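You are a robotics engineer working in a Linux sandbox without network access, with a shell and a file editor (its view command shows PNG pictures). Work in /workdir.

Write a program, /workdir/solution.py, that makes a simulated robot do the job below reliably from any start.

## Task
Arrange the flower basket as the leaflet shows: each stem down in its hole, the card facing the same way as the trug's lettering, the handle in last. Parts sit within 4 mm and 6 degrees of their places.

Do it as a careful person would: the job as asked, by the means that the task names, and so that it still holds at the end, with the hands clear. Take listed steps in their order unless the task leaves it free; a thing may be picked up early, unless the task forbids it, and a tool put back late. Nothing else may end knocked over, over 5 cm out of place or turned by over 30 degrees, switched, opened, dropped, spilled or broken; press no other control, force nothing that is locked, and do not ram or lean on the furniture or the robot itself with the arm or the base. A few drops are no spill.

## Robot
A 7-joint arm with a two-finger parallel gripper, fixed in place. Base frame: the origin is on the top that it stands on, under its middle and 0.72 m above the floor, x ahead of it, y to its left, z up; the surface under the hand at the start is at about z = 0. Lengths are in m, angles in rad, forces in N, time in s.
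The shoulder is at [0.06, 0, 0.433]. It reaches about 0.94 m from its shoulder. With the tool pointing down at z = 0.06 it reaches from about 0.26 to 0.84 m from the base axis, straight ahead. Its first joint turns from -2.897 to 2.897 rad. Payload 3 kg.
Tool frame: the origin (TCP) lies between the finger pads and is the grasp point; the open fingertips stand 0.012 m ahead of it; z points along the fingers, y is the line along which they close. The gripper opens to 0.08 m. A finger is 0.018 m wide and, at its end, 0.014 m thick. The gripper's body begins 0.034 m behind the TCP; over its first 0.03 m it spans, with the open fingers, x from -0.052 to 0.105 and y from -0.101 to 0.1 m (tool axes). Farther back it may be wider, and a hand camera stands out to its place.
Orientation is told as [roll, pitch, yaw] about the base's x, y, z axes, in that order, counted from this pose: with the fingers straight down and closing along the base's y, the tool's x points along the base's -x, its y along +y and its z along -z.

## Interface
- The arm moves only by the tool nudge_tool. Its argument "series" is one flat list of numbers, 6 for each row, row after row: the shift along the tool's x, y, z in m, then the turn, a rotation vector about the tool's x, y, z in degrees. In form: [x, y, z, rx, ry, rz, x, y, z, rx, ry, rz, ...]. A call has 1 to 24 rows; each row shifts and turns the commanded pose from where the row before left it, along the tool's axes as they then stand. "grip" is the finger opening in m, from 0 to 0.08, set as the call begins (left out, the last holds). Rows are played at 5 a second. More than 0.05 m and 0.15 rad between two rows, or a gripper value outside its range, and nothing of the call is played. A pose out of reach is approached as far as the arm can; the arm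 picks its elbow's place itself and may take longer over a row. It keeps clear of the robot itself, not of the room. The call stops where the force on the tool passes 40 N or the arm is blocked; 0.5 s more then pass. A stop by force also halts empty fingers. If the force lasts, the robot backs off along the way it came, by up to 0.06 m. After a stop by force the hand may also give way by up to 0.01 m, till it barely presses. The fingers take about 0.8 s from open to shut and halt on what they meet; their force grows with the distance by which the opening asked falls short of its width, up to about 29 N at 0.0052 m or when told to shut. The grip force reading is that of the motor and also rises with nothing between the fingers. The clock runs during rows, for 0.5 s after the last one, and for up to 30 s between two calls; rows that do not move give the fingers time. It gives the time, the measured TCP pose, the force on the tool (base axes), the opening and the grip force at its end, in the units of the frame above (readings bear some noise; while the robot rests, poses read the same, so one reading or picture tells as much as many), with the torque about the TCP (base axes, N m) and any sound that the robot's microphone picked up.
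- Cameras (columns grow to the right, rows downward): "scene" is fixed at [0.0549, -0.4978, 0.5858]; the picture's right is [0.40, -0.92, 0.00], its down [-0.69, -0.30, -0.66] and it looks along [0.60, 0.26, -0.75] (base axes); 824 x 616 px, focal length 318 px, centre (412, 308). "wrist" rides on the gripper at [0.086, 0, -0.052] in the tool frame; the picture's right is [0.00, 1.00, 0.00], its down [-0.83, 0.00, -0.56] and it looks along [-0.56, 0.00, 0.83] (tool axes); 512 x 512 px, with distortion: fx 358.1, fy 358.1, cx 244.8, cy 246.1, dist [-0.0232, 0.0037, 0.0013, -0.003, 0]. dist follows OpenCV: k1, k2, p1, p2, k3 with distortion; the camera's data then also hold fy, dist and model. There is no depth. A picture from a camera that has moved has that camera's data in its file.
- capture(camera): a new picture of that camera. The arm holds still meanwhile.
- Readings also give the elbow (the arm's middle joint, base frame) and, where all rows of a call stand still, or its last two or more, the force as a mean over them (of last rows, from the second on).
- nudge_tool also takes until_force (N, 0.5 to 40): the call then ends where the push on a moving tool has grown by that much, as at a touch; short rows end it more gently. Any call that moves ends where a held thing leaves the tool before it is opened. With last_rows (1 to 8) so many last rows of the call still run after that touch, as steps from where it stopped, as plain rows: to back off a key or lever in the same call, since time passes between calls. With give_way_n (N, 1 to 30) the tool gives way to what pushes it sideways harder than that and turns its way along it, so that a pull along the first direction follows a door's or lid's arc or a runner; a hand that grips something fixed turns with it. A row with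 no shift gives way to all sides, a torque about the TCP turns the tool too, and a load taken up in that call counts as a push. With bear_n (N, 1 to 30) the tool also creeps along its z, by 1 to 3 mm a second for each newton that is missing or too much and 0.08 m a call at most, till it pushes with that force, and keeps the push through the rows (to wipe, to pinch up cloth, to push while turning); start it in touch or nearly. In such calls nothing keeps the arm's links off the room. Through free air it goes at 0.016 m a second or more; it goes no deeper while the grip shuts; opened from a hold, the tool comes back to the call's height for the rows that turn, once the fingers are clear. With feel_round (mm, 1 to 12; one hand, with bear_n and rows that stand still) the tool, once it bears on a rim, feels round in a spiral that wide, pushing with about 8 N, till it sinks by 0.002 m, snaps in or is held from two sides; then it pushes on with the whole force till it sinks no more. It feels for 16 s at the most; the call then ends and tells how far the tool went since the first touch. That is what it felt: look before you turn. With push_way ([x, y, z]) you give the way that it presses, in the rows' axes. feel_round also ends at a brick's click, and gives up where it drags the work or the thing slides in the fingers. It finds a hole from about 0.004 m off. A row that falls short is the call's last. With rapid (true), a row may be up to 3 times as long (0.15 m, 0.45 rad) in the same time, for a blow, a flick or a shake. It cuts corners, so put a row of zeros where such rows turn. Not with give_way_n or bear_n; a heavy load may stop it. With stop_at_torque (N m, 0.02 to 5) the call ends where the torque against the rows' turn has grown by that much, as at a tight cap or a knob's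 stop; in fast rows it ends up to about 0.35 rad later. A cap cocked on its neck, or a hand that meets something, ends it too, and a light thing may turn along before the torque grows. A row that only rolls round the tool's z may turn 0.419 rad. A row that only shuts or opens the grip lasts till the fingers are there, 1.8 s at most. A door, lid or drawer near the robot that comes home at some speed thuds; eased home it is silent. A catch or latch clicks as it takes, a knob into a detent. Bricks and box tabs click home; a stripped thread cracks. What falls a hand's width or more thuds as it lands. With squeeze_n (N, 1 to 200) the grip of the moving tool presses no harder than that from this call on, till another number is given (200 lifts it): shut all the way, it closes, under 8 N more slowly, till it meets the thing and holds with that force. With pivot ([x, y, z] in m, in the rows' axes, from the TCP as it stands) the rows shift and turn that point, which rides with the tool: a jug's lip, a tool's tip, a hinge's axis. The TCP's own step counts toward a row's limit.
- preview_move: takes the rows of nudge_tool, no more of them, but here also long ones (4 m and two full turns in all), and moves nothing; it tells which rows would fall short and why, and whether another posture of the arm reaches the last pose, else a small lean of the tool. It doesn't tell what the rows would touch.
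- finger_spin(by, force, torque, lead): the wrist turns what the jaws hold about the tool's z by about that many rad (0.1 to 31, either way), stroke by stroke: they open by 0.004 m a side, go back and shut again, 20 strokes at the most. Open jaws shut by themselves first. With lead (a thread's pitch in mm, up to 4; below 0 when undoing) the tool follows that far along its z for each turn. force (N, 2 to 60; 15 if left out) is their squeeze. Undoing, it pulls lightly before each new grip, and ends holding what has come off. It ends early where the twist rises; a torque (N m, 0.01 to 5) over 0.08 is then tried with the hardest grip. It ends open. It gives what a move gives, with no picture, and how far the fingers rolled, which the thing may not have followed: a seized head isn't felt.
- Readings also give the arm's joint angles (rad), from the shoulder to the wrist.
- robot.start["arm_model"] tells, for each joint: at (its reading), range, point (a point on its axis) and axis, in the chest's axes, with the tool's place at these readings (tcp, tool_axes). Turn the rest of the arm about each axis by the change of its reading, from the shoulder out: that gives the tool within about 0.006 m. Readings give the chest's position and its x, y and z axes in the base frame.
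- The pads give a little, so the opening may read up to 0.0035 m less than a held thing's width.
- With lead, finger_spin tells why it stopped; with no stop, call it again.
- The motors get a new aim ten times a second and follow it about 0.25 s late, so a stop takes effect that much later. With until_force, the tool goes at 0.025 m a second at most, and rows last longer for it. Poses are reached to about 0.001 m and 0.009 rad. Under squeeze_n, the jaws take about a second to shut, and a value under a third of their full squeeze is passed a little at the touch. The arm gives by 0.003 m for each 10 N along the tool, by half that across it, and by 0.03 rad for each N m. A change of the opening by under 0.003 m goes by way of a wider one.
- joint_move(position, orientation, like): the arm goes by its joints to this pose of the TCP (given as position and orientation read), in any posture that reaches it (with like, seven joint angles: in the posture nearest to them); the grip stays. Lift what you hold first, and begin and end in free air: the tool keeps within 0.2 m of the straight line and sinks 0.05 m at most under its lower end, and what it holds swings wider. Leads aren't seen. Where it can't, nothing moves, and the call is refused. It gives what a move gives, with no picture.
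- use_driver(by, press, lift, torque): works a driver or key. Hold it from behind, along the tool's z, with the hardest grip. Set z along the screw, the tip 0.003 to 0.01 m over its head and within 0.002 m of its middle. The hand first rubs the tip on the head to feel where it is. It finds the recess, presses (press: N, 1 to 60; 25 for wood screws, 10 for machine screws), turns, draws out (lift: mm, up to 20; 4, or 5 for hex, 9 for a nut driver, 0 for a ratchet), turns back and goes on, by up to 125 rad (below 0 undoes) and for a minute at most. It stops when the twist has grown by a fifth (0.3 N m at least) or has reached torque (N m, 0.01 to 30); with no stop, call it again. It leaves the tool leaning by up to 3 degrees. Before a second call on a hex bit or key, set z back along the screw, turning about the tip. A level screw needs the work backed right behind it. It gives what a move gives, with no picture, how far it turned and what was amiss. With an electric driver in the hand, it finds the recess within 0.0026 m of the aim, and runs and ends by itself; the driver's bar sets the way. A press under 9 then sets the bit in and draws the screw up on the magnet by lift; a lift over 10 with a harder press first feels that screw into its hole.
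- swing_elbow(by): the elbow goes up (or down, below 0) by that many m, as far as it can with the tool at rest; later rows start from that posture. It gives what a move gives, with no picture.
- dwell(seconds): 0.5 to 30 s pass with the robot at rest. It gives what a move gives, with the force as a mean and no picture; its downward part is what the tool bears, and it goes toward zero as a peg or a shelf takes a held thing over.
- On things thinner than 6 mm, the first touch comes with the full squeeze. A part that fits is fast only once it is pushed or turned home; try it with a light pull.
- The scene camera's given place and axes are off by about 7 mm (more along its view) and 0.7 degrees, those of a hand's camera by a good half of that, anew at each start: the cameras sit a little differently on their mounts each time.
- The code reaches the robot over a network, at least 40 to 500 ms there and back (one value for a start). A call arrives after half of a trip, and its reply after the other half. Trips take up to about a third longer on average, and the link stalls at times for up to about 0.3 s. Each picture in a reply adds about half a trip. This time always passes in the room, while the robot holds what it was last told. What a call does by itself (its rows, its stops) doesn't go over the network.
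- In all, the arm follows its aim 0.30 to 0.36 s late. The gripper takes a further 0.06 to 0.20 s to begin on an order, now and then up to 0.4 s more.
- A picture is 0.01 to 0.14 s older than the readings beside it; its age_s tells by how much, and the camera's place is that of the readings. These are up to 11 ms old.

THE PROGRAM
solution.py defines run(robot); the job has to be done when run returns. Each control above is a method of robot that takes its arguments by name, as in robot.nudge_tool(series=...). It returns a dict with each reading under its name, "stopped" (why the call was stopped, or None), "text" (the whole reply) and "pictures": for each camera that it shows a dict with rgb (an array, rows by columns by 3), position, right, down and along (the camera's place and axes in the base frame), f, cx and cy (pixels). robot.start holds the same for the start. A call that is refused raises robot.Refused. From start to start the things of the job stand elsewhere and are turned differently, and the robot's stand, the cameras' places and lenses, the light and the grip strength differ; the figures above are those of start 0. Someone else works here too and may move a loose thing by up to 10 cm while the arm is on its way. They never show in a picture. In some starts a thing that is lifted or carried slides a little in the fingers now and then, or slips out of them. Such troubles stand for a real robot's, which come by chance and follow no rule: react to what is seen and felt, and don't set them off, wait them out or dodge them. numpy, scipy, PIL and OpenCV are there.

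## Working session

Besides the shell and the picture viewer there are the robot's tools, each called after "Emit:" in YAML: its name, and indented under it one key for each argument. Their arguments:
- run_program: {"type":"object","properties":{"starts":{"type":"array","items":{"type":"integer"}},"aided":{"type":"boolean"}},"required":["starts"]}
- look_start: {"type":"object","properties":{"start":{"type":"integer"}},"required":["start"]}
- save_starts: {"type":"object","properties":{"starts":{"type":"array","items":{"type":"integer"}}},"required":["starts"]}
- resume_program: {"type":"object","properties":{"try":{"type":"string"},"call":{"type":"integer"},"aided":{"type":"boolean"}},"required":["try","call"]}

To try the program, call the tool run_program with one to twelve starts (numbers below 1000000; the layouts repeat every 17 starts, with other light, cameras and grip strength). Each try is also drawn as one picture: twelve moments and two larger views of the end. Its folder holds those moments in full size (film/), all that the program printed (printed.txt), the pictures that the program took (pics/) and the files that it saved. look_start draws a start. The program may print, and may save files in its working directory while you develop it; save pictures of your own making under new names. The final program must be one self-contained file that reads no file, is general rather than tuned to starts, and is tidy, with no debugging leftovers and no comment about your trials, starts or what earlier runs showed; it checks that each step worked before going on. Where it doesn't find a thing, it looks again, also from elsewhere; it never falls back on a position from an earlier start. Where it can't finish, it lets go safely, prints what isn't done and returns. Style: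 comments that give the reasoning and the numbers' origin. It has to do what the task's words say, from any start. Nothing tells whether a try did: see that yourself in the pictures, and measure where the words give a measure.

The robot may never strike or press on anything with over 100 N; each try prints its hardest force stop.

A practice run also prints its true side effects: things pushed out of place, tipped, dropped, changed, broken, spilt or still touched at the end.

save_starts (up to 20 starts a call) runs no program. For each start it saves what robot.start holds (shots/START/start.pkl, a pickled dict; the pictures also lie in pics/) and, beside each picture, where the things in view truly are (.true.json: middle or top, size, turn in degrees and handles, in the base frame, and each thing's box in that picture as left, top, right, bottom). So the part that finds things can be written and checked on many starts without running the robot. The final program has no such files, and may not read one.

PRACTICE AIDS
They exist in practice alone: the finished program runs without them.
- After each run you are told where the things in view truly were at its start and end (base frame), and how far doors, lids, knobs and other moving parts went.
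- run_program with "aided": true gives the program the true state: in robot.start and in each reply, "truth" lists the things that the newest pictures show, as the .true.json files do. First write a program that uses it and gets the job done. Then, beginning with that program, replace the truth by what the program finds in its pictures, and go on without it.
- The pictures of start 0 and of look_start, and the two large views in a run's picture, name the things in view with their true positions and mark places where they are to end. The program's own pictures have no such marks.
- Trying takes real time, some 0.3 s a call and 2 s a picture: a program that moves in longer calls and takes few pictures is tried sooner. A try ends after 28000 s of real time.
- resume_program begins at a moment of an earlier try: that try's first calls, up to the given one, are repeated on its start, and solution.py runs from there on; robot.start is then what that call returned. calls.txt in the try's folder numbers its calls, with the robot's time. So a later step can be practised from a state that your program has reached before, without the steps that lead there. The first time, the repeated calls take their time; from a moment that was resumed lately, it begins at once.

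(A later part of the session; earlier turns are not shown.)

```bash
cd /workdir; cat parts/88_gauge.py
```

```text
# ---------------------------------------------------------------------------------------------
# Gauging: how a thing sits in the fingers. The pads leave it free to slide in their plane and to
# turn about the line between them. The pivot is the gripped point with the tool's axes.
# ---------------------------------------------------------------------------------------------

# In the hand the card's tip matters most, so it is a part of its own. Its top rim is left out:
# in the hand's shade either of its two edges may look like the outline.
HELD_CARD = replace(CARD, parts=[CARD.parts[0], Part("wood", lathe((4, 1.95), (45.5, 1.95)), 0.003),
                                 Part("wood", lathe((0, 0.3), (0.25, 1), (1, 1.7), (2, 1.95)), 0.0002)])
CARD_RIM = (-0.03, -0.005, 0.072), (0.03, 0.002, 0.077)
# The handle's round tips show only once it is out of its blocks.
HELD_HANDLE = replace(HANDLE, parts=HANDLE.parts + [
    Part("wood", tip + lathe(*profile), spacing) for tip, _ in TIPS
    for profile, spacing in ((((0, 0.5), (0.5, 2), (1.6, 3.5), (3.2, 4.5), (5, 4.7)), 0.0005), (((7, 4.7), (28, 4.7)), 0.004))])
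# Rings round the brick's holes: one just inside the rims of their chamfers, and two outside.
RINGS = np.array([HOLES[:, None] + lathe((0, radius), count=12) for radius in (3.8, 5.2, 6.6)]).reshape(-1, 3)


def slipped(frame, pivot, slides, turns):
    """The frames of a held thing after some slides along its own z and turns between the pads."""
    return frame @ pivot @ pose(slides[:, None] * pivot[2, :3] * (1, 0, 1), spin(turns[:, None] * (0, 1, 0))) @ inverse(pivot)


def gauge_brick(brick, pivot, picture, _):
    """The frame of a held brick, and whether the picture tells it. Its ends seldom show, so it goes
    by its holes: the shade changes across their rims, by 10 % on average, and not just outside."""

    def merits(frames):
        pixels = picture.pixels(carry(frames, RINGS)).reshape(len(frames), 3, -1, 2)
        shades, shown = np.log(picture.sample(picture.rgb, pixels)[..., 1] + 0.02), picture.shows(pixels[:, 2])
        changes = np.minimum(np.abs(np.diff(shades, axis=1)), 0.15)
        return ((changes[:, 0] - changes[:, 1]) * shown).sum(1) / (shown.sum(1) + 10)

    def moved(frame, steps):
        return frame @ pivot @ pose(steps[:, :3], spin(steps[:, 3:])) @ inverse(pivot)

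    def climbed(frame):
        for size in np.geomspace(1, 0.15, 14):
            steps = chance.normal(0, size, (200, 6)) * (0.002, 0.0003, 0.001, 0.003, 0.015, 0.003)
            steps[0] = 0
            frames = moved(frame, steps)
            frame = frames[merits(frames).argmax()]
        return merits(frame[None])[0], frame

    chance = np.random.default_rng(0)
    fits = [climbed(brick.frame)]
    if fits[0][0] < 0.07:
        steps = lattice(np.arange(-0.016, 0.016, 0.001), np.arange(-0.008, 0.014, 0.0015), np.arange(-0.45, 0.45, 0.02))
        frames = moved(brick.frame, steps @ np.eye(6)[[0, 2, 4]])
        fits += map(climbed, frames[cheapest(-np.concatenate(list(map(merits, np.array_split(frames, 50)))))[:6]])
    merit, frame = max(fits, key=lambda fit: fit[0])
    note("gauge brick", fits[0][0], merit)
    return (frame, True) if merit > 0.05 else (brick.frame, False)


def gauge_rigid(thing, pivot, picture, fingers):
    """The frame of a held card or handle, and whether the picture tells it."""

    def fitted(start, cost):
        seen = Thing({CARD: HELD_CARD, HANDLE: HELD_HANDLE}.get(thing.kind, thing.kind), start)
        screens = Obstacles(fingers.shapes + [Shape([box(start, *CARD_RIM)])] * (thing.kind is CARD))
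        doubts = (0.001, 0.0005, 0.002, 0.03, 0.05, 0.03)
        match, = fit_outlines([Fit(seen, [picture], doubts, pivot, screens)], REACHES[2:])
        return match.found - cost, seen.frame

    # Mostly it sits as it was taken, so a fit from another start has to be clearly better.
    fits = [fitted(thing.frame, 0)]
    if fits[0][0] < 0.9:
        slides, turns, _ = lattice(np.linspace(-0.012, 0.008, 6), np.linspace(-0.7, 0.7, 15), 0).T
        fits += map(fitted, slipped(thing.frame, pivot, slides, turns), 0.05 + 4 * np.abs(slides) + 0.2 * np.abs(turns))
    merit, frame = max(fits, key=lambda fit: fit[0])
    note("gauge rigid", fits[0][0], merit)
    if merit < 0.25:
        return thing.frame, False
    if thing.kind is HANDLE:  # a fit is held back toward its start, and the long legs magnify what is left
        frame = fitted(fitted(frame, 0)[1], 0)[1]
        sure = edges(HELD_HANDLE.parts[-4:], frame, picture, 0.001, fingers)[3]
        note("gauge tips", (sure > 0).sum(), (sure >= 0).sum())
        if (sure > 0).sum() < 0.4 * (sure >= 0).sum():
            return thing.frame, False
    return frame, True


def stem_ends(flower, side, picture):
    """Looks along a flower's stem for its tip and its neck. Yields those that show, each as a point
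    in the flower's frame, the picture's row that it is at, and how many rows that may be off."""
    stalk, head = flower.kind.parts[:2]
    zs = np.arange(-0.05, 0.14, 0.00025)
    across_it = np.linspace(-0.003, 0.003, 13)[:, None] * side
    pixels = picture.pixels(carry(flower.frame, zs[:, None] * UP)[:, None] + across_it)
    # Glints wash out the stem's colour, but it stays greener than what is on both sides of it.
    red, green, blue = np.log(ndimage.uniform_filter(picture.sample(picture.rgb, pixels), (7, 2, 1)) + 0.02).T
    tint, greens = green - (red + blue) / 2, picture.sample(picture.mask("green"), pixels)
    thin = ramp(tint[6] - np.maximum(tint[1], tint[12]), 0.045, 0.05)
    thick = np.maximum(greens[:, [2, 10]].mean(1), picture.sample(picture.mask(head.colour), pixels[:, 6]))
    shown = picture.shows(pixels[:, 6])
    off_green = shown & (greens[:, [0, 12]].max(1) < 0.5)
    # Blur puts the tip 0.6 mm farther out, and the round calyx the neck as much farther in.
    for z, signs, clear, length, within, doubt in (
            (-0.0006, thin, off_green, 32, 0.05, 2),
            (stalk.points[:, 2].max() + 0.0006, thick, shown, 16, 0.012, 4)):
        rise = ndimage.correlate1d(signs, np.repeat([-1, 0, 1], (length, 1, length)) / length)
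        rise *= ndimage.minimum_filter1d(clear, length) * np.sqrt(np.maximum(1 - ((zs - z) / within) ** 2, 0))
        note("stem end", z, 1000 * (zs[rise.argmax()] - z), rise.max())
        if rise.max() > 0.55:
            yield z * UP, pixels[rise.argmax(), 6, 1], doubt


def gauge_flower(flower, pivot, picture, fingers):
    """The frame of a held flower, and whether its tip shows. In the shut fingers it looks pressed to
    55 % of its width. Its outline tells how it lies between them, and the ends of its stem how it
    has slid and turned."""
    flatten = pivot @ np.diag([1, 0.55, 1, 1]) @ inverse(pivot)
    parts = [part._replace(points=carry(flatten, part.points)) for part in flower.kind.parts]
    seen = Thing(replace(flower.kind, parts=parts), flower.frame)
    fit_outlines([Fit(seen, [picture], (1e-5, 0.0005, 1e-5, 0.03, 1e-5, 0.03), pivot, fingers)], REACHES[2:])
    slides, turns, _ = lattice(np.arange(-0.008, 0.0081, 0.0004), np.arange(-0.5, 0.5, 0.002), 0).T
    frames = slipped(seen.frame, pivot, slides, turns)
    # The squeeze pushes a head up to 3 mm along its stem; turns are rare, but may be large.
    costs = 2 * np.log1p((slides / 0.003) ** 2) + 1.5 * np.log1p((turns / 0.015) ** 2)
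    ends = list(stem_ends(seen, seen.frame[:3, :3] @ pivot[:3, 1], picture))
    for point, row, doubt in ends:
        costs += ((picture.pixels(carry(frames, point))[:, 1] - row) / doubt) ** 2 / 2
    return frames[costs.argmin()], any(point[2] < 0 for point, _, _ in ends)
```

```bash
cd /workdir; cat parts/90_hand.py parts/95_job.py parts/99_run.py
```

```text
# ---------------------------------------------------------------------------------------------
# The hand: picking up, setting in and laying down.
# ---------------------------------------------------------------------------------------------

TOUCH = 4  # N: well over the force reading's noise of 1 N, and harmless to foam and wire


class Feeler:
    """Works out where a hole is from the heights at which a tip lands round it: on the chamfer it
    lands the deeper the nearer it is. Offsets are along and across the way in which a held thing
    can slide between the pads; the camera measures that way to 2.5 mm, the other to 1 mm."""

    STEP = 0.0004

    def __init__(self, slot):
        self.slot = slot
        self.x, self.y, self.z = np.meshgrid(*(np.arange(-count, count + 1) * self.STEP for count in (25, 12, 15)),
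                                             indexing="ij")
        self.odds = (1 + ((self.x / 0.0025) ** 2 + (self.y / 0.001) ** 2 + (self.z / 0.002) ** 2) / 4) ** -3

    def best(self):
        """The offset at which the tip is most likely to go in."""
        odds = ndimage.gaussian_filter(self.odds.sum(2), 0.6 * self.slot.play / self.STEP, mode="constant")
        at = np.unravel_index(odds.argmax(), odds.shape)
        return np.array([self.x[at][0], self.y[at][0]])

    def landed(self, offset, depth):
        off = np.hypot(self.x - offset[0], self.y - offset[1])
        misfit = (np.maximum(self.slot.chamfer - off, 0) + self.z - depth) / 0.0005
        self.odds *= (0.03 + ramp(off, self.slot.play, 0.001)) * (1 + misfit ** 2 / 4) ** -2.5


class Hand:
    """Handles one thing at a time, and raises a Mishap where a step is not as it should be."""

    def __init__(self, arm, eyes, world):
        self.arm, self.eyes, self.world = arm, eyes, world
        self.hold = self.grasp = None  # grasp: the tool's pose in the held thing's frame
        self.gripped = 0.0             # the width that the fingers read when they took it
        self.doubted = np.zeros(6)     # the two ends of the last thing that seemed to have moved
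        self.shown = []                # where the held thing has been gauged

    def _carry(self, thing, grasp):
        self.world.held, self.grasp = thing, grasp
        own = inverse(grasp) if thing else None
        self.arm.load = Thing(thing.kind, own).balls(np.eye(4)) if thing else NO_BALLS
        self.eyes.held = [carry(own, part.points) for part in thing.kind.parts] if thing else []

    def keep(self):
        """Makes sure that the held thing is still between the fingers."""
        if self.world.held and "left the tool" in (self.arm.stopped or ""):
            self.arm.grip(0)  # from a gentle squeeze they would be slow to show it
        if self.world.held and self.arm.width < 0.3 * self.gripped:
            name = self.world.held.kind.name
            self._carry(None, None)
            raise Mishap(f"the {name} slipped out", self.arm.tool[:3, 3])

    def _go(self, joints, stops):
        """Goes to the first of some stops, if need be by way of a higher place; tells whether it could."""
        arm, obstacles = self.arm, self.world.obstacles()
        for _ in range(2):
            arrived = arm.go(joints, stops, obstacles, 6)
            self.keep()
            if arrived:
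                return True
            arm.withdraw(obstacles, 0.2)
            self.keep()
        return False

    # -- Picking up ----------------------------------------------------------------------------

    def _check(self, thing):
        """Makes sure that a thing has not been moved. One picture may mislead, so it is overruled
        if a search has since found the thing at the same place again."""
        ends = np.append(thing.frame[:3, 3], thing.anchor)
        if not self.world.stays(thing, [self.eyes.snap()]) and norm(ends - self.doubted) > 0.005:
            self.doubted = ends
            self.world.things.remove(thing)
            raise Mishap(f"the {thing.kind.name} is no longer where it was", thing.anchor)

    def pick(self, thing, hold, move):
        arm, world, name = self.arm, self.world, thing.kind.name
        arm.withdraw(world.obstacles())
        arm.grip(hold.opening)
        if not self._go(move.joints, move.stops):
            raise Mishap(f"the arm found no way to the {name}")
        planned = thing.frame
        self._check(thing)
        before, at, after = thing.frame @ inverse(planned) @ np.array(move.stops)
        self.eyes.pictures.clear()
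        if arm.line(before, shifted(at, 0.2 * (before - at)[:3, 3]), step=0.005, rest=0, until_force=TOUCH):
            arm.line(at, step=0.0025, until_force=TOUCH)
        reached = gap_between(at, arm.tool)[0] < 0.004
        if reached and lies_flat(thing):
            arm.bear(TOUCH / 2)
        off = inverse(at) @ arm.tool
        note("reached", thing, np.round(1000 * off[:3, 3], 1), arm.force)
        # The pads give by up to 3.5 mm, and a chenille head squeezes to under half its width. A
        # brick or a card that is taken askew may stay so.
        widest = hold.width + (0.01 if hold.rough and thing.kind not in FLOWERS else 0.003)
        if not reached or not 0.2 * hold.width < arm.grip(0, hold.squeeze) < widest:
            note("no grip", arm.width)
            arm.grip(hold.opening)
            arm.line(before, step=0.01)
            world.things.remove(thing)
            raise Mishap(f"the fingers did not get the {name}", thing.anchor)
        note("gripped", arm.width, hold.width)
        world.things.remove(thing)
        self.hold, self.gripped, self.shown = hold, arm.width, []
        self._carry(thing, hold.tool @ pose(off[:3, 3] * (1, 0, 1)))  # the fingers centre it
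        free = arm.line(shifted(arm.aim, (after - at)[:3, 3]), step=0.004, until_force=3 * TOUCH)
        self.keep()
        if not free and (arm.stopped or thing.upright):
            arm.line(at, step=0.004, until_force=TOUCH)
            self.let_go(thing.frame)
            raise Mishap(f"the {name} did not come free", thing.anchor)
        if hold.squeeze < FULL and thing.kind not in FLOWERS:
            arm.grip(0)
        arm.withdraw(world.obstacles())
        self.keep()

    def _gauge(self, grasp):
        """Takes a picture, and measures in it how the held thing sits, near a grasp; tells whether
        that is sure."""
        arm, picture = self.arm, self.eyes.shoot()
        thing = Thing(self.world.held.kind, arm.tool @ inverse(grasp))
        middles, halves, _ = hand_boxes(arm.width, body=False)
        fingers = Obstacles([Shape(list(zip(arm.tool @ pose(middles), halves)))])
        gauge = {BRICK: gauge_brick, CARD: gauge_rigid, HANDLE: gauge_rigid}.get(thing.kind, gauge_flower)
        pivot = pose(self.hold.point, grasp[:3, :3])
        frame, sure = gauge(thing, pivot, picture, fingers)
        change = inverse(thing.frame @ pivot) @ frame @ pivot
        note("gauge", thing, Thing(thing.kind, frame), np.round(1000 * change[:3, 3], 1), np.round(np.degrees(turn_of(change[:3, :3])), 1), arm.width)
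        self._carry(self.world.held, inverse(frame) @ arm.tool)
        self.eyes.keep(picture)
        return sure

    # -- Setting down --------------------------------------------------------------------------

    def let_go(self, frame):
        """Opens the fingers just enough, and draws them back; the thing is then taken to be at frame."""
        arm, thing = self.arm, self.world.held
        arm.grip(self.hold.width + RELEASE)
        self._carry(None, None)
        arm.line(backed(arm.aim, 0.04), step=0.008, until_force=2 * TOUCH)
        thing.frame = frame
        self.world.things.append(thing)
        self.eyes.pictures.clear()

    def _plan(self, goals, costs):
        move = best_setting(self.arm, self.world.held.kind, goals, costs, self.grasp, self.hold.width,
                            self.world.obstacles())
        if move is None:
            raise Mishap(f"there is no room to set the {self.world.held.kind.name} down as it is held")
        return move

    def _showplaces(self, move):
        """Yields postures and poses in which to gauge the held thing: close to where it is to go,
        with none of the other things behind its tip and, if that can be, with the trug in view.
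        No two are close together, so that each has another background."""
        arm, hover, kind = self.arm, move.stops[0], self.world.held.kind
        obstacles, screens = self.world.obstacles(), self.world.screens()
        offsets = np.concatenate([length * cone(0, 0.6, 1.1, 1.4, count=8) for length in (0.04, 0.08, 0.13, 0.2)])
        tools = shifted(hover, offsets)
        gaps = np.minimum(obstacles.hand_gap(tools, hand_boxes(arm.width)), obstacles.load_gap(tools, arm.load))
        costs = np.where(gaps > 0.008, 4 * norm(offsets) + 20 * np.maximum(0.03 - gaps, 0), np.inf)
        # Of the handle's tips the camera sees the one that is away from it.
        probes = lattice(-LEG_X * np.sign(self.grasp[0, 0]) * (kind is HANDLE), 0, np.linspace(-0.02, 0.035, 10))
        trug, runs = carry(self.world.one(TRUG).frame, TRUG.marks[0][1]), np.geomspace(0.01, 0.8, 34)[:, None]
        for index in np.flatnonzero(np.isfinite(costs)):
            points, eye = carry(tools[index] @ inverse(self.grasp), probes), carry(tools[index], self.eyes.mount[:3, 3])
            behind = screens.point_gap(points + runs[..., None] * unit(points - eye)) < 0.003 + 0.05 * runs
            costs[index] += 3 * behind.any(0).mean() * (kind is not BRICK) \
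                - (2 if kind is BRICK else 0.5) * self.eyes.in_view(tools[index], trug)
        for tool in tools[cheapest(costs)[:40]]:
            if all(norm(tool[:3, 3] - place) > 0.05 for place in self.shown):
                joints = arm.follows(move.joints, [hover, tool], obstacles)
                if joints is not None and arm.chain.strain(joints) < arm.chain.strain(move.joints) + 0.5:
                    self.shown.append(tool[:3, 3])
                    yield joints, tool

    def _show(self, move):
        """Gauges the held thing, and tells whether the gauge is sure. If its tip seems to have moved
        by more than the squeeze explains, a picture from elsewhere has to show the same."""
        arm, believed = self.arm, self.grasp
        grasps, blind = [believed], self.world.held.kind in STEMS and unseen_tip(self.hold)
        for joints, tool in itertools.islice(self._showplaces(move), 1 if blind else 3):
            onward = arm.follows(joints, [tool, *move.stops], self.world.obstacles()) is not None
            self._go(joints, [tool] + move.stops * onward)
            self.eyes.pictures.clear()
            if self._gauge(believed):
                if min(gap_between(inverse(self.grasp), inverse(each))[0] for each in grasps) < 0.006:
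                    return True
                grasps.append(self.grasp)
        if len(grasps) > 1:
            self._carry(self.world.held, grasps[-1])
        return False

    def set_in(self, basket, slot):
        """Brings the held thing over a slot, feels it in, and lets go. If the basket seems to have
        moved, or the thing does not go in, it takes a closer look and tries again."""
        for attempt in range(3):
            if attempt:
                self.world.review(basket.goal(slot)[:3, 3])
                self.keep()
            sure = self._show(self._plan(*basket.goals(slot)))
            move = self._plan(*basket.goals(slot))
            if not self._go(move.joints, move.stops):
                continue
            own = inverse(basket.goal(slot)) @ move.stops[1] @ inverse(self.grasp)
            self.eyes.snap()
            if (basket.stays(self.eyes.pictures) or attempt) and self._feel_in(slot, basket.goal(slot) @ own, own[2, 3], sure):
                return self.let_go(basket.goal(slot) @ shifted(own, -own[2, 3] * UP))
        raise Mishap(f"the {slot.kind.name} did not go into its place")

    def _feel_in(self, slot, goal, short, sure):
        """Lowers the held thing to a goal that is short of home; tells whether it went in. Where
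        it lands on the rim, it is lifted and tried where the hole is then likeliest. A tip that
        the camera is not sure of may miss the brick altogether, so it must touch the hole's bottom."""
        arm, feeler, tip = self.arm, Feeler(slot), inverse(self.grasp)[:3, 3]
        along, mouth = across(arm.tool[:3, 1])[0], goal[:3, 3] + (slot.depth - short) * UP
        axes = np.array([along, np.cross(UP, along), -UP])
        clear, probing = 0.005, not sure and short < 0.001
        for _ in range(6):
            above = shifted(goal @ self.grasp, feeler.best() @ axes[:2] + (slot.depth - short + clear) * UP)
            if arm.line(above, step=0.005, until_force=slot.push):
                arm.trim(above, tip)
                note("above", Thing(slot.kind, arm.tool @ inverse(self.grasp)))
                for way, step, rest in ((clear + 0.006, 0.001, 0), (slot.depth - short - 0.006, 0.002, 1), (0.007, 0.001, 1))[:2 + probing]:
                    if not arm.shift(-way * UP, step=step, rest=rest, until_force=slot.push):
                        break
            self.keep()
            *offset, depth = axes @ (carry(arm.tool, tip) - mouth)
            note("felt", Thing(slot.kind, arm.tool @ inverse(self.grasp)), np.round(1000 * np.array(offset), 1), "depth", 1000 * depth, "of", slot.depth - short, arm.force, probing, bool(arm.stopped))
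            # The height in the fingers is good to about 3 mm. A stem that misses the brick may land
            # on the trug's rim, 8 mm short of a hole's depth.
            if depth > slot.depth - short - (0.005 if slot.kind in STEMS else 0.008) and (arm.stopped or not probing):
                return True
            # A stem that binds halfway drops home once it is let go; pulled, it would lift the brick.
            if slot.kind in STEMS and sure and depth > 0.012:
                return True
            if not -0.008 < depth < 0.009:
                break  # it is not on a chamfer: it has turned in the fingers, or something is in the way
            feeler.landed(offset, depth)
            clear = max(0.003, 0.003 - depth)
            arm.shift((clear + depth) * UP, step=0.005, rest=0)
        arm.shift(max(mouth[2] + 0.02 - carry(arm.tool, tip)[2], 0.005) * UP, step=0.005)
        return False

    def put_down(self, goals, costs):
        """Sets the held thing on the table at the best of some goals, and finds how it came to rest."""
        arm, world, thing = self.arm, self.world, self.world.held
        move = self._plan(goals, costs)
        if not self._go(move.joints, move.stops):
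            raise Mishap(f"the arm found no way to put the {thing.kind.name} down")
        if arm.line(shifted(move.stops[1], 0.008 * UP), step=0.005, until_force=TOUCH):
            arm.line(move.stops[1], step=0.001, until_force=TOUCH)
        self.keep()
        self.let_go(move.stops[1] @ inverse(self.grasp))
        if not world.confirm(thing):
            world.things.remove(thing)
            raise Mishap(f"the {thing.kind.name} is not where it was put", thing.anchor)


# ---------------------------------------------------------------------------------------------
# The job: which part goes next, and what has to be moved first.
# ---------------------------------------------------------------------------------------------

EASY = 2.2  # a transfer that costs more is so awkward that laying the part down anew is safer
TRIES = 10  # for each of the leaflet's places
DROP = 0.008  # where the fingers would touch the table first, they let go of a flower this high


def resting(kind, yaw):
    """How a part comes to rest on the table, with its head or its middle over the origin."""
    if kind in FLOWERS:
        return lying(kind, np.zeros(3), yaw, tip_floor=None if kind in ROSES else 0)
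    on_back = pose((0, -kind.anchor[1][2], WRAP if kind is HANDLE else STEM), spin((-np.pi / 2, 0, 0)))
    return flat_pose(0, 0, yaw) @ (np.eye(4) if kind is BRICK else on_back)


def usual_hold(kind):
    """The hold that a part at rest on the table is best taken with."""
    if kind in FLOWERS:
        return hold_at(np.mean(kind.drum[:2]) * UP, 0, 2 * kind.drum[2] + 0.016, 0, lean=45)
    return {BRICK: HOLDS[BRICK][0], CARD: OVER_FLAT_CARD[0], HANDLE: hold_at(BAR_Z * UP, 0, 0.04, 0, roll=90)}[kind]


class Job:
    def __init__(self, robot):
        self.arm = Arm(robot)
        self.eyes = Eyes(robot, self.arm)
        self.world = World(self.arm, self.eyes)
        self.basket, self.hand = Basket(self.world), Hand(self.arm, self.eyes, self.world)
        self.laid = Counter()  # how often each part has been laid down anew
        self.lost = Counter()  # how often the part for each slot has had to be searched for
        self.failed = []       # the tool's poses in the picks that went wrong

    # -- Choosing ------------------------------------------------------------------------------

    def grips(self, thing, rough):
        """The grips of a thing. One failure may be chance; with more, grips like it cost much more."""
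        pairs = grips(thing, rough)
        tools, counts = np.reshape([tool for _, tool in pairs], (-1, 4, 4)), np.zeros(len(pairs))
        for failed in self.failed * bool(pairs):
            length, angle = gap_between(failed, tools)
            counts += (length < 0.03) & (angle < 0.3)
        return [(hold._replace(cost=hold.cost + 0.3 * count ** 2), tool) for (hold, tool), count in zip(pairs, counts)]

    def transfer(self, thing, slot, vary=False):
        """The cost, the hold and the pick that bring a thing straight to a slot, or None."""
        obstacles, pairs = self.world.obstacles(thing), self.grips(thing, rough=False)
        if vary and pairs:
            pairs = varied(thing, pairs, obstacles)
        return pairs and best_transfer(self.arm, thing, pairs, *self.basket.goals(slot), obstacles,
                                       lambda hold: unseen_tip(hold) * (thing.kind in STEMS))

    def any_pick(self, thing, obstacles, to_lay=False):
        """A hold and a pick, however rough, that get a thing off its place, or None; if asked,
        one in which the hand stays over the table as it lays the thing down."""
        pairs = self.grips(thing, rough=True)
        if to_lay:
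            frames = twins(thing.kind, shifted(resting(thing.kind, 0), (0.5, 0, DROP)))
            pairs = [(hold, tool) for hold, tool in pairs if workable(frames @ hold.tool, 0.001).any()]
        found = list(itertools.islice(picks(self.arm, thing, pairs, obstacles), 1)) if pairs else []
        if pairs and (not found or to_lay and found[0][1].cost > EASY):
            found += itertools.islice(picks(self.arm, thing, varied(thing, pairs, obstacles), obstacles), 1)
        aside = [] if found or thing.upright else off_centre(pairs)
        if aside:
            found += itertools.islice(picks(self.arm, thing, varied(thing, aside, obstacles), obstacles), 1)
        return min(found, key=lambda each: each[1].cost, default=None)

    def resting_places(self, kind, avoid=()):
        """Frames in which a part can be laid on free table and be taken again with a good hold,
        and their costs. Only the table between the base and the things is sure to be there."""
        world, axes = self.world, self.world.one(LEAFLET).frame
        known = carry(inverse(axes), np.vstack([np.zeros(3)] + [thing.points for thing in world.things]))
        low, high = known.min(0)[:2] + 0.02, known.max(0)[:2] - 0.02
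        spots = carry(axes, lattice(*(np.arange(a, b, 0.025) for a, b in zip(low, high)), 0))
        obstacles = Obstacles(world.obstacles().shapes + self.basket.to_come())
        around = Obstacles(obstacles.shapes[1:])  # all but the table
        spots = spots[(around.point_gap(spots + 0.01 * UP) > 0.035) & (np.abs(norm(spots) - 0.55) < 0.27)]
        balls = Thing(kind, np.eye(4)).balls(np.eye(4))[::3]
        usual, goals, goal_costs = usual_hold(kind), [], []
        # Each a height, a slant and a cost: a flat thing may be let go aslant, with its tip on the table.
        releases = [(0.001, 0, 0), (DROP, 0, 1)] + [(0.001, 0.5, 2), (0.001, 1, 4)] * (kind in STANDS)
        # The hold decides which headings the arm can serve, so each heading offers its best places.
        for yaw in np.arange(12) * np.pi / 6:
            frames = shifted(resting(kind, yaw), spots)
            tips = carry(inverse(axes), frames[:, :3, 3])[:, :2]
            frames = frames[((tips > low) & (tips < high)).all(1)]
            tools, free = frames @ usual.tool, around.load_gap(frames, balls)
            gaps = np.minimum(*(around.hand_gap(backed(tools, by), hand_boxes(usual.opening)) for by in (0, BACK_OFF)))
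            costs = np.where((free > 0.015) & (gaps > 0.008), 15 * (0.06 - free) + 20 * np.maximum(0.03 - gaps, 0), np.inf)
            for place in avoid:
                costs += 10 * np.maximum(0.3 - norm((frames[:, :3, 3] - place)[:, :2]), 0)
            own = cheapest(costs)[:75:3]
            costs = costs[own] + (self.arm.reachable(tools[own], obstacles, effort=0)[1] if len(own) else 0)
            for best, (height, slant, extra) in itertools.product(cheapest(costs)[:4], releases):
                goals += list(twins(kind, shifted(frames[own[best]], height * UP) @ pose(rotation=spin((slant, 0, 0)))))
                goal_costs += [costs[best] + extra] * (len(goals) - len(goal_costs))
        return np.reshape(goals, (-1, 4, 4)), np.array(goal_costs)

    # -- Doing ---------------------------------------------------------------------------------

    @contextlib.contextmanager
    def holding(self, thing, hold, move):
        """Picks a thing up; the pick counts as failed unless all that follows it goes well."""
        self.failed.append(move.stops[1])
        self.hand.pick(thing, hold, move)
        yield
        self.failed.pop()

    def lay_anew(self, thing, avoid=(), depth=0):
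        """Moves a part to free table, and before it a flower that is in its way; tells whether it could."""
        found = self.any_pick(thing, self.world.obstacles(thing), to_lay=True)
        if found:
            note("LAY ANEW", thing, nm(found[0]), found[1].cost)
            with self.holding(thing, *found):
                self.hand.put_down(*self.resting_places(thing.kind, avoid))
            self.laid[thing] += 1
            return True
        return depth < 2 and self.make_way(thing, avoid, depth)

    def make_way(self, thing, avoid=(), depth=0):
        """Moves the nearest flower without which a thing can be picked up; tells whether it could."""
        near = sorted((other for other in self.basket.loose(*FLOWERS)
                       if other is not thing and norm(other.middle - thing.middle) < 0.3),
                      key=lambda other: norm(other.middle - thing.middle))
        for group in [[other] for other in near[:4]] + [near]:
            if group and self.any_pick(thing, self.world.obstacles(thing, *group)):
                return any(self.lay_anew(other, (*avoid, thing.middle), depth + 1) for other in group)
        return False

    def save_hemmed_in(self):
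        """Moves the flowers that the growing basket would put out of reach."""
        world, basket = self.world, self.basket
        for thing in basket.loose(*FLOWERS):
            if not self.laid[thing] and Obstacles([world.one(TRUG).shape()]).point_gap(thing.points).min() < 0.2:
                last = [slot for slot in STEPS if slot.kind is thing.kind][-1]
                now = world.obstacles(thing)
                if not self.any_pick(thing, Obstacles(now.shapes + basket.to_come(last))) and self.any_pick(thing, now):
                    self.lay_anew(thing)

    def advance(self, slot):
        """Fills a slot, or does one thing that brings that nearer."""
        world, loose = self.world, self.basket.loose(slot.kind)
        if not loose:
            self.lost[slot] += 1
            if self.lost[slot] > 2:
                raise Trouble(f"no {slot.kind.name} can be found")
            raise Mishap(f"no {slot.kind.name} was found", world.one(TRUG).anchor)
        # A fallen card or handle may have to be stood up first.
        goals = [slot] + STANDS.get(slot.kind, []) * (not loose[0].upright)
        for goal, vary in itertools.product(goals, (False, True)):
            plans = [(*plan, thing) for thing in loose for plan in [self.transfer(thing, goal, vary)] if plan]
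            cost, hold, pick, thing = min(plans, key=lambda plan: plan[0], default=(np.inf, None, None, None))
            note("PLAN", goal.name, cost, thing, hold and nm(hold))
            awkward = cost > EASY if slot.kind in FLOWERS else goal is goals[-1] and vary and not plans
            if awkward and not (thing and self.laid[thing]) \
                    and any(self.lay_anew(each) for each in sorted(loose, key=self.laid.__getitem__)):
                return
            if plans:
                with self.holding(thing, hold, pick):
                    self.hand.set_in(self.basket, goal)
                return self.basket.inspect(thing)
        if not any(self.make_way(thing) for thing in loose):
            raise Mishap(f"the {slot.kind.name} is out of the hand's reach", loose[0].anchor)

    def empty_hand(self):
        """Puts back what a mishap has left in the hand: standing if it can, else on the table."""
        self.hand.keep()
        thing = self.world.held
        for stand in STANDS.get(thing and thing.kind, [])[::-1]:
            try:
                return self.hand.set_in(self.basket, stand)
            except Mishap:
                if not self.world.held:
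                    raise
        if self.world.held:
            back, (goals, costs) = twins(thing.kind, thing.frame), self.resting_places(thing.kind)
            self.hand.put_down(np.concatenate([goals, back]), np.append(costs, [10] * len(back)))

    def build(self):
        """Takes the leaflet's steps in their order; a part that has come out again goes back first."""
        tries, checked, places, begun = Counter(), None, (), False
        while True:
            try:
                for place in places:
                    self.world.review(place)
                places, undone = (), self.basket.undone()
                tries[tuple(undone[:1])] += 1
                if max(tries.values()) > TRIES:
                    raise Trouble("a step failed too often")
                self.empty_hand()
                if not begun:
                    self.save_hemmed_in()
                    begun = True
                # The whole basket is checked before the handle closes it, and again at the end.
                if len(undone) < 2 and checked != undone:
                    checked = undone
                    self.basket.inspect(*[self.basket.filling(each) for each in STEPS if each not in undone])
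                elif undone:
                    self.advance(undone[0])
                else:
                    return
            except Mishap as mishap:
                print(f"Trying again: {mishap}.")
                note("MISHAP", mishap)
                places = mishap.places

    def finish(self):
        """Leaves the hand empty and clear of everything."""
        for _ in range(2):
            with contextlib.suppress(Mishap, Trouble):
                self.empty_hand()
        if self.world.held:  # with no better place for it, it goes down till it touches
            self.arm.shift(-self.arm.lowest(self.arm.aim) * UP, step=0.005, until_force=TOUCH)
            self.hand.let_go(self.arm.tool @ inverse(self.hand.grasp))
        self.arm.withdraw(self.world.obstacles(), 0.25)


def run(robot):
    job = Job(robot)
    try:
        job.world.survey()
        job.build()
    except (Trouble, robot.Refused) as trouble:
        print(f"Giving up: {trouble}.")
    finally:
        job.finish()
    undone = job.basket.undone() if job.world.all_of(TRUG) else STEPS
    print("Not done: " + "; ".join(slot.name for slot in undone) if undone else "The basket is arranged.")
```

```bash
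cd /workdir; cat parts/30_arm.py
```

```text
# ---------------------------------------------------------------------------------------------
# The arm: its kinematics, ways between poses, and the calls that move it.
# ---------------------------------------------------------------------------------------------

OPEN = 0.08
FULL, GENTLE = 200, 4  # squeezes: all that the motor gives (29 N), and some 100 times a flower's weight
SWING_ROOMS = (0.025, 0.012)  # to leave round a long move: as a rule, and in a tight corner
# Straight moves from a pose: their length, the posture after them, and the poses at their ends.
Way = namedtuple("Way", "length joints stops")


class Chain:
    """Forward and inverse kinematics from the arm model that the robot gives."""

    SPARE = 0.06  # rad to keep from a joint's ends; the model is good to about 0.01 rad
    # The robot refuses joint moves with the elbow folded or the upper arm back farther than this,
    # and, with a load, with the wrist bent less than this.
    FOLDED, BACK, BENT = 2.7, -0.85, 0.2

    def __init__(self, start):
        model = start["arm_model"]
        chest = pose(start["chest position"], np.transpose(start["chest axes"]))
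        self.rest = np.array(model["at"])
        self.low, self.high = np.transpose(model["range"])
        # The easy range keeps off the joints' ends, and off the straight wrist, where two axes line up.
        self.easy = self.low + 0.45, self.high - 0.45
        self.easy[0][5] = 0.35
        self.low[3] = 0.5  # the arm is at full stretch with the elbow at 0.47 rad; past that it would stick
        self.axes = unit(np.array(model["axis"]) @ chest[:3, :3].T)
        self.points = carry(chest, model["point"])
        self.tool = chest @ pose(model["tcp"], np.transpose(model["tool_axes"]))
        self.crosses = np.cross(np.eye(3), self.axes[:, None])
        # Balls round the links, each with the joint it rides on: upper arm, elbow, forearm,
        # wrist. The forearm's flat half and the wrist's cap lie on the right of the arm.
        shoulder, upper, elbow, wrist = self.points[1:5]
        left, along = self.axes[5], self.axes[4]
        self.links = [(2, rod((shoulder + upper) / 2, upper, 0.07)),
                      (3, rod(elbow - 0.05 * self.axes[3], elbow + 0.05 * self.axes[3], 0.07)),
                      (4, rod(wrist - 0.33 * along, wrist - 0.2 * along, 0.065)),
                      (4, rod(wrist - 0.2 * along - 0.05 * left, wrist - 0.08 * left, 0.045)),
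                      (5, rod(wrist - 0.07 * left, wrist, 0.058))]

    def motions(self, joints):
        """How each link has moved from the model's posture: n x 7 poses."""
        angle = (joints - self.rest)[..., None, None]
        rotation = np.eye(3) + np.sin(angle) * self.crosses \
            + (1 - np.cos(angle)) * (self.crosses @ self.crosses)
        result = pose(self.points - (rotation @ self.points[..., None])[..., 0], rotation)
        for joint in range(1, 7):
            result[:, joint] = result[:, joint - 1] @ result[:, joint]
        return result

    def forward(self, joints):
        return self.motions(joints)[:, 6] @ self.tool

    def link_balls(self, joints):
        moved = self.motions(joints)
        middles = np.concatenate([carry(moved[:, j], balls[:, :3]) for j, balls in self.links], 1)
        return middles, np.concatenate([balls[:, 3] for _, balls in self.links])

    def strain(self, joints):
        """A cost that is low for postures with the elbow up and all joints in their easy range."""
        return 6 * norm(joints - np.clip(joints, *self.easy)) ** 2 \
            + 0.12 * joints[..., 2] ** 2 + 0.04 * joints[..., 4] ** 2 \
            + 4 * np.maximum(0.75 - joints[..., 3], 0) + 2 * np.maximum(self.BACK - joints[..., 1], 0)

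    def solve(self, joints, tools, rounds, ease=0.0):
        """Damped least-squares steps toward the tool poses, and whether each got there. With
        ease the elbow also swings to less strain; without, it moves least, as the robot's does.
        A joint that begins nearer to its end than it should be may stay there."""
        low, high = np.minimum(self.low + self.SPARE, joints), np.maximum(self.high - self.SPARE, joints)
        beyond, stuck = (joints < self.low + self.SPARE) | (joints > self.high - self.SPARE), False
        for _ in range(rounds):
            moved = self.motions(joints)
            now = moved[:, 6] @ self.tool
            axes = (moved[..., :3, :3] @ self.axes[..., None])[..., 0]
            points = (moved[..., :3, :3] @ self.points[..., None])[..., 0] + moved[..., :3, 3]
            # Turns count as the shift they cause 0.3 m away.
            columns = np.concatenate([np.cross(axes, now[:, None, :3, 3] - points), 0.3 * axes], -1)
            columns[stuck] = 0
            turn = turn_of(tools[:, :3, :3] @ np.swapaxes(now[:, :3, :3], 1, 2))
            error = np.concatenate([tools[:, :3, 3] - now[:, :3, 3], 0.3 * turn], -1)
            wish = ease * (3 * (np.clip(joints, *self.easy) - joints) - joints * (0, 0, 0.12, 0, 0.04, 0, 0))
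            rows = np.swapaxes(columns, 1, 2)
            damping = (2e-5 + 0.05 * (error ** 2).sum(-1))[:, None, None] * np.eye(6)
            wanted = error[..., None] - rows @ wish[..., None]
            step = wish + (columns @ np.linalg.solve(rows @ columns + damping, wanted))[..., 0]
            step /= np.maximum(np.abs(step).max(-1, keepdims=True) / 0.5, 1)
            joints = np.clip(joints + step, low, high)
            stuck = beyond & ((joints == low) | (joints == high))
        length, angle = gap_between(self.forward(joints), tools)
        return joints, (length < 0.0015) & (angle < 0.01)

    def postures(self, tools, now):
        """Postures for each tool pose, from several first guesses: n x guesses x 7, and which hold."""
        shapes = np.array([(0, 0.2, 0, 2.2, 0, 0.8, 0), (0.6, 0.3, -0.7, 2.2, 1.2, 1.0, 0),
                           (-0.6, 0.3, 0.7, 2.2, -1.2, 1.0, 0), (0.9, 0.6, -1.2, 2.3, -1.3, 0.8, 0),
                           (-0.9, 0.6, 1.2, 2.3, 1.3, 0.8, 0)])
        wrist = carry(tools, (0.0, 0.0, -0.2)) - self.points[0]
        guess = np.tile(shapes, (len(tools), 1, 1))
        guess[..., 0] += np.arctan2(wrist[:, 1], wrist[:, 0])[:, None]
        guess = np.concatenate([guess, np.tile(now, (len(tools), 1, 1))], 1).reshape(-1, 7)
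        goals = np.repeat(tools, len(shapes) + 1, 0)
        # The last joint starts at the roll that fits best, taken within its range.
        left = np.swapaxes(self.forward(guess)[:, :3, :3], 1, 2) @ goals[:, :3, :3]
        roll = guess[:, 6] + np.arctan2(left[:, 1, 0] - left[:, 0, 1], left[:, 0, 0] + left[:, 1, 1])
        middle = (self.low[6] + self.high[6]) / 2
        guess[:, 6] = (roll - middle + np.pi) % (2 * np.pi) - np.pi + middle
        guess = np.clip(guess, self.low + self.SPARE, self.high - self.SPARE)
        joints, _ = self.solve(guess, goals, 22, ease=0.35)
        joints, good = self.solve(joints, goals, 5)
        return joints.reshape(len(tools), -1, 7), good.reshape(len(tools), -1)

    def track(self, joints, way):
        """The postures along a row of close poses, or None if the arm cannot follow it."""
        result, joints = [], joints[None]
        for tool in way:
            after, good = self.solve(joints, tool[None], 3)
            if not good[0] or np.abs(after - joints).max() > 0.45:
                return None
            joints = after
            result.append(joints[0])
        return np.array(result)


class Arm:
    """The robot, with its last readings and the pose that it was last told."""

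    def __init__(self, robot):
        self.robot, self.chain = robot, Chain(robot.start)
        self.load = NO_BALLS  # what the hand holds, in the tool's axes
        self.refused = np.zeros((0, 7))  # the postures between which the robot would not swing
        self.chance = np.random.default_rng(0)
        self._read(robot.start)
        self.aim, self.opening = self.tool, self.width

    def _read(self, reply):
        rotation = Rotation.from_euler("xyz", reply["orientation"]).as_matrix() @ TOOL_DOWN
        self.tool = pose(reply["position"], rotation)
        self.joints = np.array(reply["joint angles"])
        self.width, self.force = reply["grip_width"], np.array(reply["wrist_force"])
        self.stopped = reply["stopped"]

    # -- Calls ---------------------------------------------------------------------------------

    def _rows(self, way):
        steps = inverse(np.concatenate([self.aim[None], way[:-1]])) @ way
        return np.column_stack([steps[:, :3, 3], np.degrees(turn_of(steps[:, :3, :3]))]).round(6).ravel().tolist()

    def _play(self, way, rest=1, **options):
        """Plays close poses as rows, then rests; tells whether the tool got there unhindered."""
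        way = np.concatenate([way, np.repeat(way[-1:], rest, 0)])
        for first in range(0, len(way), 24):
            part = way[first:first + 24]
            self._read(self.robot.nudge_tool(series=self._rows(part), **options))
            length, angle = gap_between(part[-1], self.tool)
            if self.stopped or length > 0.006 or angle > 0.04:
                note("fell short", length, angle, self.joints) if not self.stopped else 0
                self.aim = self.tool
                return False
            self.aim = part[-1]
        return True

    def would_reach(self, stops):
        """Whether the robot itself expects to get through some stops."""
        try:
            return "would fall short" not in self.robot.preview_move(series=self._rows(np.array(stops[:24])))
        except self.robot.Refused:
            return False

    def line(self, *stops, step=0.035, **options):
        """Goes straight from stop to stop at step m a row (a row lasts 0.2 s)."""
        corners = [self.aim, *stops]
        turn = min(0.13, 4 * step)
        return self._play(np.concatenate([straight(a, b, step, turn)
                                          for a, b in zip(corners, corners[1:])]), **options)

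    def shift(self, offset, **options):
        return self.line(shifted(self.aim, offset), **options)

    def trim(self, goal, point):
        """Brings the tool to goal, as judged at a point that rides with it. Joint friction leaves
        about 0.7 mm after any move, and a full correction overshoots, so it makes 70 % at a time."""
        for _ in range(4):
            at = carry(self.tool, point)
            shift, turn = carry(goal, point) - at, turn_of(goal[:3, :3] @ self.tool[:3, :3].T)
            if norm(shift * (1, 1, 0.5)) < 0.0004 and norm(turn) < 0.004:
                break
            self.line(pose(at + 0.7 * shift, spin(0.7 * turn)) @ pose(-at) @ self.aim)

    def grip(self, opening, squeeze=FULL):
        """Sets the opening and waits for the fingers; returns the width that they then read."""
        self.opening = float(np.clip(opening, 0, OPEN))
        for _ in range(1 if squeeze == FULL else 5):  # they shut slowly for a gentle squeeze
            before = self.width
            self._play(self.aim[None], rest=0, grip=self.opening, squeeze_n=squeeze)
            if abs(self.width - before) < 0.001:
                break
        return self.width

    def bear(self, force):
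        """Creeps along the fingers for 2.4 s, till they press with a force."""
        self._play(self.aim[None], rest=11, bear_n=force)
        self.aim = self.tool

    def swing(self, joints, tool):
        """Goes by the joints to a pose; tells whether it got there in the posture asked."""
        with warnings.catch_warnings(action="ignore"):  # at a pitch of 90 degrees any roll will do
            angles = Rotation.from_matrix(tool[:3, :3] @ TOOL_DOWN).as_euler("xyz")
        try:
            self._read(self.robot.joint_move(position=tool[:3, 3].tolist(),
                                             orientation=angles.tolist(), like=joints.tolist()))
        except self.robot.Refused:
            self.stopped = None
            self.refused = np.vstack([self.refused, self.joints, joints])
            return False
        arrived = not self.stopped and gap_between(tool, self.tool)[0] < 0.006
        self.aim = tool if arrived else self.tool
        return arrived

    # -- Ways ----------------------------------------------------------------------------------

    def body_gap(self, joints, obstacles):
        """What is left between the arm's links and the obstacles, beyond the room they need."""
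        middles, radii = self.chain.link_balls(joints)
        others = Obstacles(shape for shape in obstacles.shapes if shape is not STAND)
        gap = (others.point_gap(middles) - radii).min(1) - ARM_ROOM
        # Only the forearm and the wrist can swing down to the stand.
        far = len(self.chain.links[0][1]) + len(self.chain.links[1][1])
        to_stand = (Obstacles([STAND]).point_gap(middles[:, far:]) - radii[far:]).min(1)
        return np.minimum(gap, to_stand)

    def shuns(self, joints):
        """Whether a posture is no good for a swing to begin or end in."""
        return joints[3] > Chain.FOLDED or joints[1] < Chain.BACK \
            or len(self.load) > 0 and joints[5] < Chain.BENT \
            or (np.abs(self.refused - joints).max(1) < 0.12).any()

    def _gaps(self, tools, joints, obstacles):
        hand = hand_boxes(max(self.opening, self.width))
        return np.minimum.reduce([obstacles.hand_gap(tools, hand), self.body_gap(joints, obstacles),
                                  obstacles.load_gap(tools, self.load)])

    def _straight_way(self, joints, start, end, obstacles, room):
        """The posture after a straight move that keeps room from the obstacles, else None.
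        Near an end that is itself closer than that, the move only has to come no closer."""
        way = np.concatenate([start[None], straight(start, end, 0.015, 0.08)])
        from_start, to_end = (norm(way[:, :3, 3] - each[:3, 3]) for each in (start, end))

        def keeps_off(gaps):
            need = np.minimum(min(gaps[0], 0.001) + 0.06 * from_start, min(gaps[-1], 0.001) + 0.06 * to_end)
            return (gaps >= np.minimum(need.clip(max=max(gaps[0], gaps[-1])) - 0.001, room)).all()

        if not keeps_off(obstacles.hand_gap(way, hand_boxes(max(self.opening, self.width)))) \
                or not keeps_off(obstacles.load_gap(way, self.load)):
            return None
        postures = self.chain.track(joints, way)
        return postures[-1] if postures is not None and keeps_off(self.body_gap(postures, obstacles)) else None

    def _swing_clear(self, start, end, obstacles, room):
        count = int(np.abs(end - start).max() / (2 * room)) + 2  # a link's end goes up to 0.9 m a rad
        postures = np.linspace(start, end, count)
        return all(self._gaps(self.chain.forward(part), part, obstacles).min() > room
                   for part in (postures[len(postures) // 9::len(postures) // 4 + 1], postures))

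    def _legs(self, start, end):
        """A swing as legs. The robot refuses one that strays 0.2 m from the line or dips 0.05 m,
        so those are split."""
        tools = self.chain.forward(np.linspace(start, end, 21))
        places = tools[:, :3, 3]
        if norm(places - np.linspace(places[0], places[-1], 21)).max() < 0.13 \
                and places[:, 2].min() > min(places[0, 2], places[-1, 2]) - 0.03:
            return [(end, tools[-1])]
        return self._legs(start, (start + end) / 2) + self._legs((start + end) / 2, end)

    def holding(self, width, load):
        """The arm as it would be with another opening and load, to plan with."""
        other = copy.copy(self)
        other.opening, other.width, other.load = width, width, load
        return other

    def exits(self, joints, tool, obstacles, room=SWING_ROOMS[0]):
        """Yields the Ways to free air that lie straight from a pose, nearest first. Up is tried
        first, then back, then aslant."""
        inward = unit((self.chain.points[0] - tool[:3, 3]) * (1, 1, 0))
        inward *= np.clip(4 * norm((tool[:3, 3] - self.chain.points[0])[:2]) - 1.8, -0.4, 0.6)
        ways = unit([UP, UP - 0.4 * tool[:3, 2], UP + inward, -tool[:3, 2], *cone(0.6, 1.1, count=8)])
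        hand = hand_boxes(max(self.opening, self.width))
        for length in (0.0, 0.07, 0.14, 0.22, 0.32):
            ends = shifted(tool, length * ways[:None if length else 1])
            ends = ends[np.minimum(obstacles.hand_gap(ends, hand), obstacles.load_gap(ends, self.load)) > room + 0.002]
            for end in ends:
                after = self._straight_way(joints, tool, end, obstacles, 0.008)
                if after is not None and self._gaps(end[None], after[None], obstacles)[0] > room + 0.002:
                    yield Way(length, after, [tool, end] if length else [tool])
                    break

    def _detours(self, obstacles, room):
        """Ways to free air with a bend in them, for where the arm has none that is straight."""
        found = []
        for length, way in itertools.product((0.03, 0.07, 0.14), cone(0, 0.7, 1.5, count=6)):
            bend = shifted(self.aim, length * way)
            joints = self._straight_way(self.joints, self.aim, bend, obstacles, 0.002)
            if joints is not None and len(found) < 3 and self._gaps(bend[None], joints[None], obstacles) \
                    > min(self._gaps(self.aim[None], self.joints[None], obstacles), 0.002) - 0.001:
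                found += [Way(length + out.length, out.joints, [self.aim, *out.stops])
                          for out in itertools.islice(self.exits(joints, bend, obstacles, room), 1)]
        return found

    def lowest(self, tool):
        """The height of the lowest point of the hand and its load at a pose."""
        middles, halves, _ = hand_boxes(max(self.opening, self.width))
        return tool[2, 3] + min((middles @ tool[2, :3] - halves @ np.abs(tool[2, :3])).min(),
                                (self.load[:, :3] @ tool[2, :3] - self.load[:, 3]).min(initial=0))

    def withdraw(self, obstacles, height=0.0):
        """Goes straight out to free air, and on up, if it can, till the hand is well over a height."""
        _, joints, stops = next(self.exits(self.joints, self.aim, obstacles), (0, self.joints, [self.aim]))
        end, lack = stops[-1], height + 0.04 - self.lowest(stops[-1])
        for rise in np.array([1, 0.6, 0.3] if lack > 0.005 and height else []) * lack:
            after = self._straight_way(joints, end, shifted(end, rise * UP), obstacles, 0.012)
            if after is not None and self.chain.strain(after) < self.chain.strain(joints) + 0.4 \
                    and self._gaps(shifted(end, rise * UP)[None], after[None], obstacles)[0] > 0.027:
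                stops.append(shifted(end, rise * UP))
                break
        if len(stops) > 1:
            self.line(*stops[1:], step=0.025)

    def _branches(self, tree, other, obstacles, room):
        """Yields new Ways for a tree of them, roomiest first. Each goes on from the nearest one's
        end toward one of the other tree's ends, or toward a posture with the hand high."""
        ends, theirs = (np.array([way.joints for way in each]) for each in (tree, other))
        aims = np.concatenate([each[self.chance.integers(len(each), size=16)] for each in (ends, theirs)])
        aims[::2, 1:6] = -0.1, 0, 2, 0, 1.2
        aims += self.chance.normal(0, 0.4, aims.shape)
        nearest = norm(aims[:, None] - ends).argmin(1)
        steps = np.clip(aims, self.chain.low + 0.2, self.chain.high - 0.2) - ends[nearest]
        steps *= self.chance.uniform(0.15, 0.7, (len(aims), 1)) / np.abs(steps).max(1, keepdims=True)
        tools = self.chain.forward(ends[nearest] + steps)
        gaps = self._gaps(tools, ends[nearest] + steps, obstacles)
        for index in cheapest(np.where(gaps > room, -gaps, np.inf))[:8]:
            length, joints, stops = tree[nearest[index]]
            after = self._straight_way(joints, stops[-1], tools[index], obstacles, room)
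            if after is not None and self._gaps(tools[index][None], after[None], obstacles)[0] > room:
                yield Way(length + 0.2, after, stops + [tools[index]])

    def _meetings(self, trees, obstacles, room):
        """Yields pairs of Ways, one from each of two trees, with clear air between their ends. When
        the first ones are used up, the trees grow toward each other by turns."""
        pairs = sorted(itertools.product(*trees), key=lambda pair: pair[0].length + pair[1].length)
        for side in (0, 1) * 15 * all(trees):
            yield from ((out, into) for out, into in pairs if self._swing_clear(out.joints, into.joints, obstacles, room))
            new, other = list(self._branches(trees[side], trees[1 - side], obstacles, room)), trees[1 - side]
            trees[side] += new
            pairs = [(way, meets)[::1 - 2 * side] for way in new[:4] for meets in sorted(
                other, key=lambda each: norm(each.joints - way.joints) + 2 * self.shuns(each.joints))[:2]]

    def route(self, joints, tool, obstacles, onward=(), strain=0.3):
        """Legs to a pose, each a posture and the pose to swing to, or None and the poses to go
        straight through; None if there is no way. Without a swing the arm picks its own posture,
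        which must add no more than some strain, and serve for the onward poses too."""

        def serves(stops, room):
            after = self.joints
            for start, end in zip(stops, stops[1:]):
                after = self._straight_way(after, start, end, obstacles, room)
                if after is None:
                    return False
            note("rows", after)
            return self.chain.strain(after) < self.chain.strain(joints) + strain \
                and self.follows(after, [tool, *onward], obstacles) is not None and self.would_reach(stops)

        length, angle = gap_between(self.aim, tool)
        if length < 0.35 and angle < 1.7 and serves([self.aim, tool], 0.012):
            return [(None, [tool])]
        for room in SWING_ROOMS:
            trees = [list(self.exits(*each, obstacles, room)) for each in ((self.joints, self.aim), (joints, tool))]
            trees[0], tries = trees[0] or self._detours(obstacles, room), 12
            for out, into in self._meetings(trees, obstacles, room):
                if not self.shuns(out.joints) and not self.shuns(into.joints) \
                        and self.follows(into.joints, [*into.stops[::-1], *onward], obstacles) is not None \
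                        and self.would_reach(out.stops):
                    legs = self._legs(out.joints, into.joints)[:-1] + [(into.joints, into.stops[-1])]
                    return [(None, out.stops[1:]), *legs, (None, into.stops[-2::-1])]
                count = int(np.abs(into.joints - out.joints).max() / 0.3) + 2
                stops = [*out.stops, *self.chain.forward(np.linspace(out.joints, into.joints, count))[1:-1], *into.stops[::-1]]
                tries -= 1
                if tries >= 0 and serves(stops, 0.008):
                    return [(None, stops[1:])]
        return None

    def follows(self, joints, stops, obstacles):
        """The posture after going straight through some stops with the links clear, else None."""
        way = [stops[0][None]] + [straight(a, b, 0.02, 0.1) for a, b in zip(stops, stops[1:])]
        postures = self.chain.track(joints, np.concatenate(way))
        return postures[-1] if postures is not None and self.body_gap(postures, obstacles).min() > 0 else None

    def _thread(self, stops, obstacles):
        """Goes straight from stop to stop; tells whether it got through. The arm picks its own
        posture, so each stretch is checked again from the one that it really has."""
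        return all((not index or self._straight_way(self.joints, self.aim, stop, obstacles, 0.002) is not None)
                   and self.line(stop, rest=int(index == len(stops) - 1)) for index, stop in enumerate(stops))

    def go(self, joints, stops, obstacles, attempts):
        """Goes to the first of some stops, in a posture from which it can follow the rest; tells
        whether it got there. The robot refuses a swing that comes near anything, itself too, by a
        measure of its own; another way is then sought. A stop ends the move."""
        for attempt in range(attempts):
            legs = self.route(joints, stops[0], obstacles, stops[1:], strain=0.3 + 0.5 * attempt)
            if legs is None:
                note("no route", self.joints, joints)
                if attempt:
                    break
                continue
            arrived = all(self._thread(to, obstacles) if posture is None else self.swing(posture, to) for posture, to in legs)
            note("went", [len(to) if p is None else "S" for p, to in legs], arrived, self.joints)
            if arrived and self.follows(self.joints, stops, obstacles) is not None:
                return True
            if self.stopped:
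                break
        return False

    def reachable(self, tools, obstacles, effort=0.1):
        """For each pose the best posture and its cost (infinite where there is none)."""
        joints, good = self.chain.postures(tools, self.joints)
        cost = self.chain.strain(joints) + effort * np.abs(joints - self.joints).max(-1)
        gap = np.full(good.shape, -1.0)
        gap[good] = self.body_gap(joints[good], obstacles)
        cost = np.where(gap > 0, cost + 20 * np.maximum(0.02 - gap, 0), np.inf)
        best = cost.argmin(1)
        return joints[np.arange(len(tools)), best], cost.min(1)

    def go_to_any(self, tools, costs, obstacles, height):
        """Goes to the cheapest of some poses that is clear, within reach and over a height, if
        there is one. It keeps over that height on the way too, unless it cannot rise to it."""
        wider = Obstacles(obstacles.shapes + [slab(height)])
        self.withdraw(obstacles, height)
        on_the_way = wider if self.lowest(self.aim) > height + 0.03 else obstacles
        gap = np.minimum(wider.hand_gap(tools, hand_boxes(max(self.opening, self.width))),
                         wider.load_gap(tools, self.load))
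        costs = np.where(gap > 0.015, costs + 10 * np.maximum(0.03 - gap, 0), np.inf)
        order = cheapest(costs)

        def choices():
            for first in range(0, min(len(order), 400), 80):
                batch = order[first:first + 80]
                joints, strain = self.reachable(tools[batch], wider)
                yield from ((joints[best], tools[batch[best]]) for best in cheapest(costs[batch] + strain)[:2])

        return any(self.go(joints, [tool], on_the_way, 2) for joints, tool in itertools.islice(choices(), 3))
```

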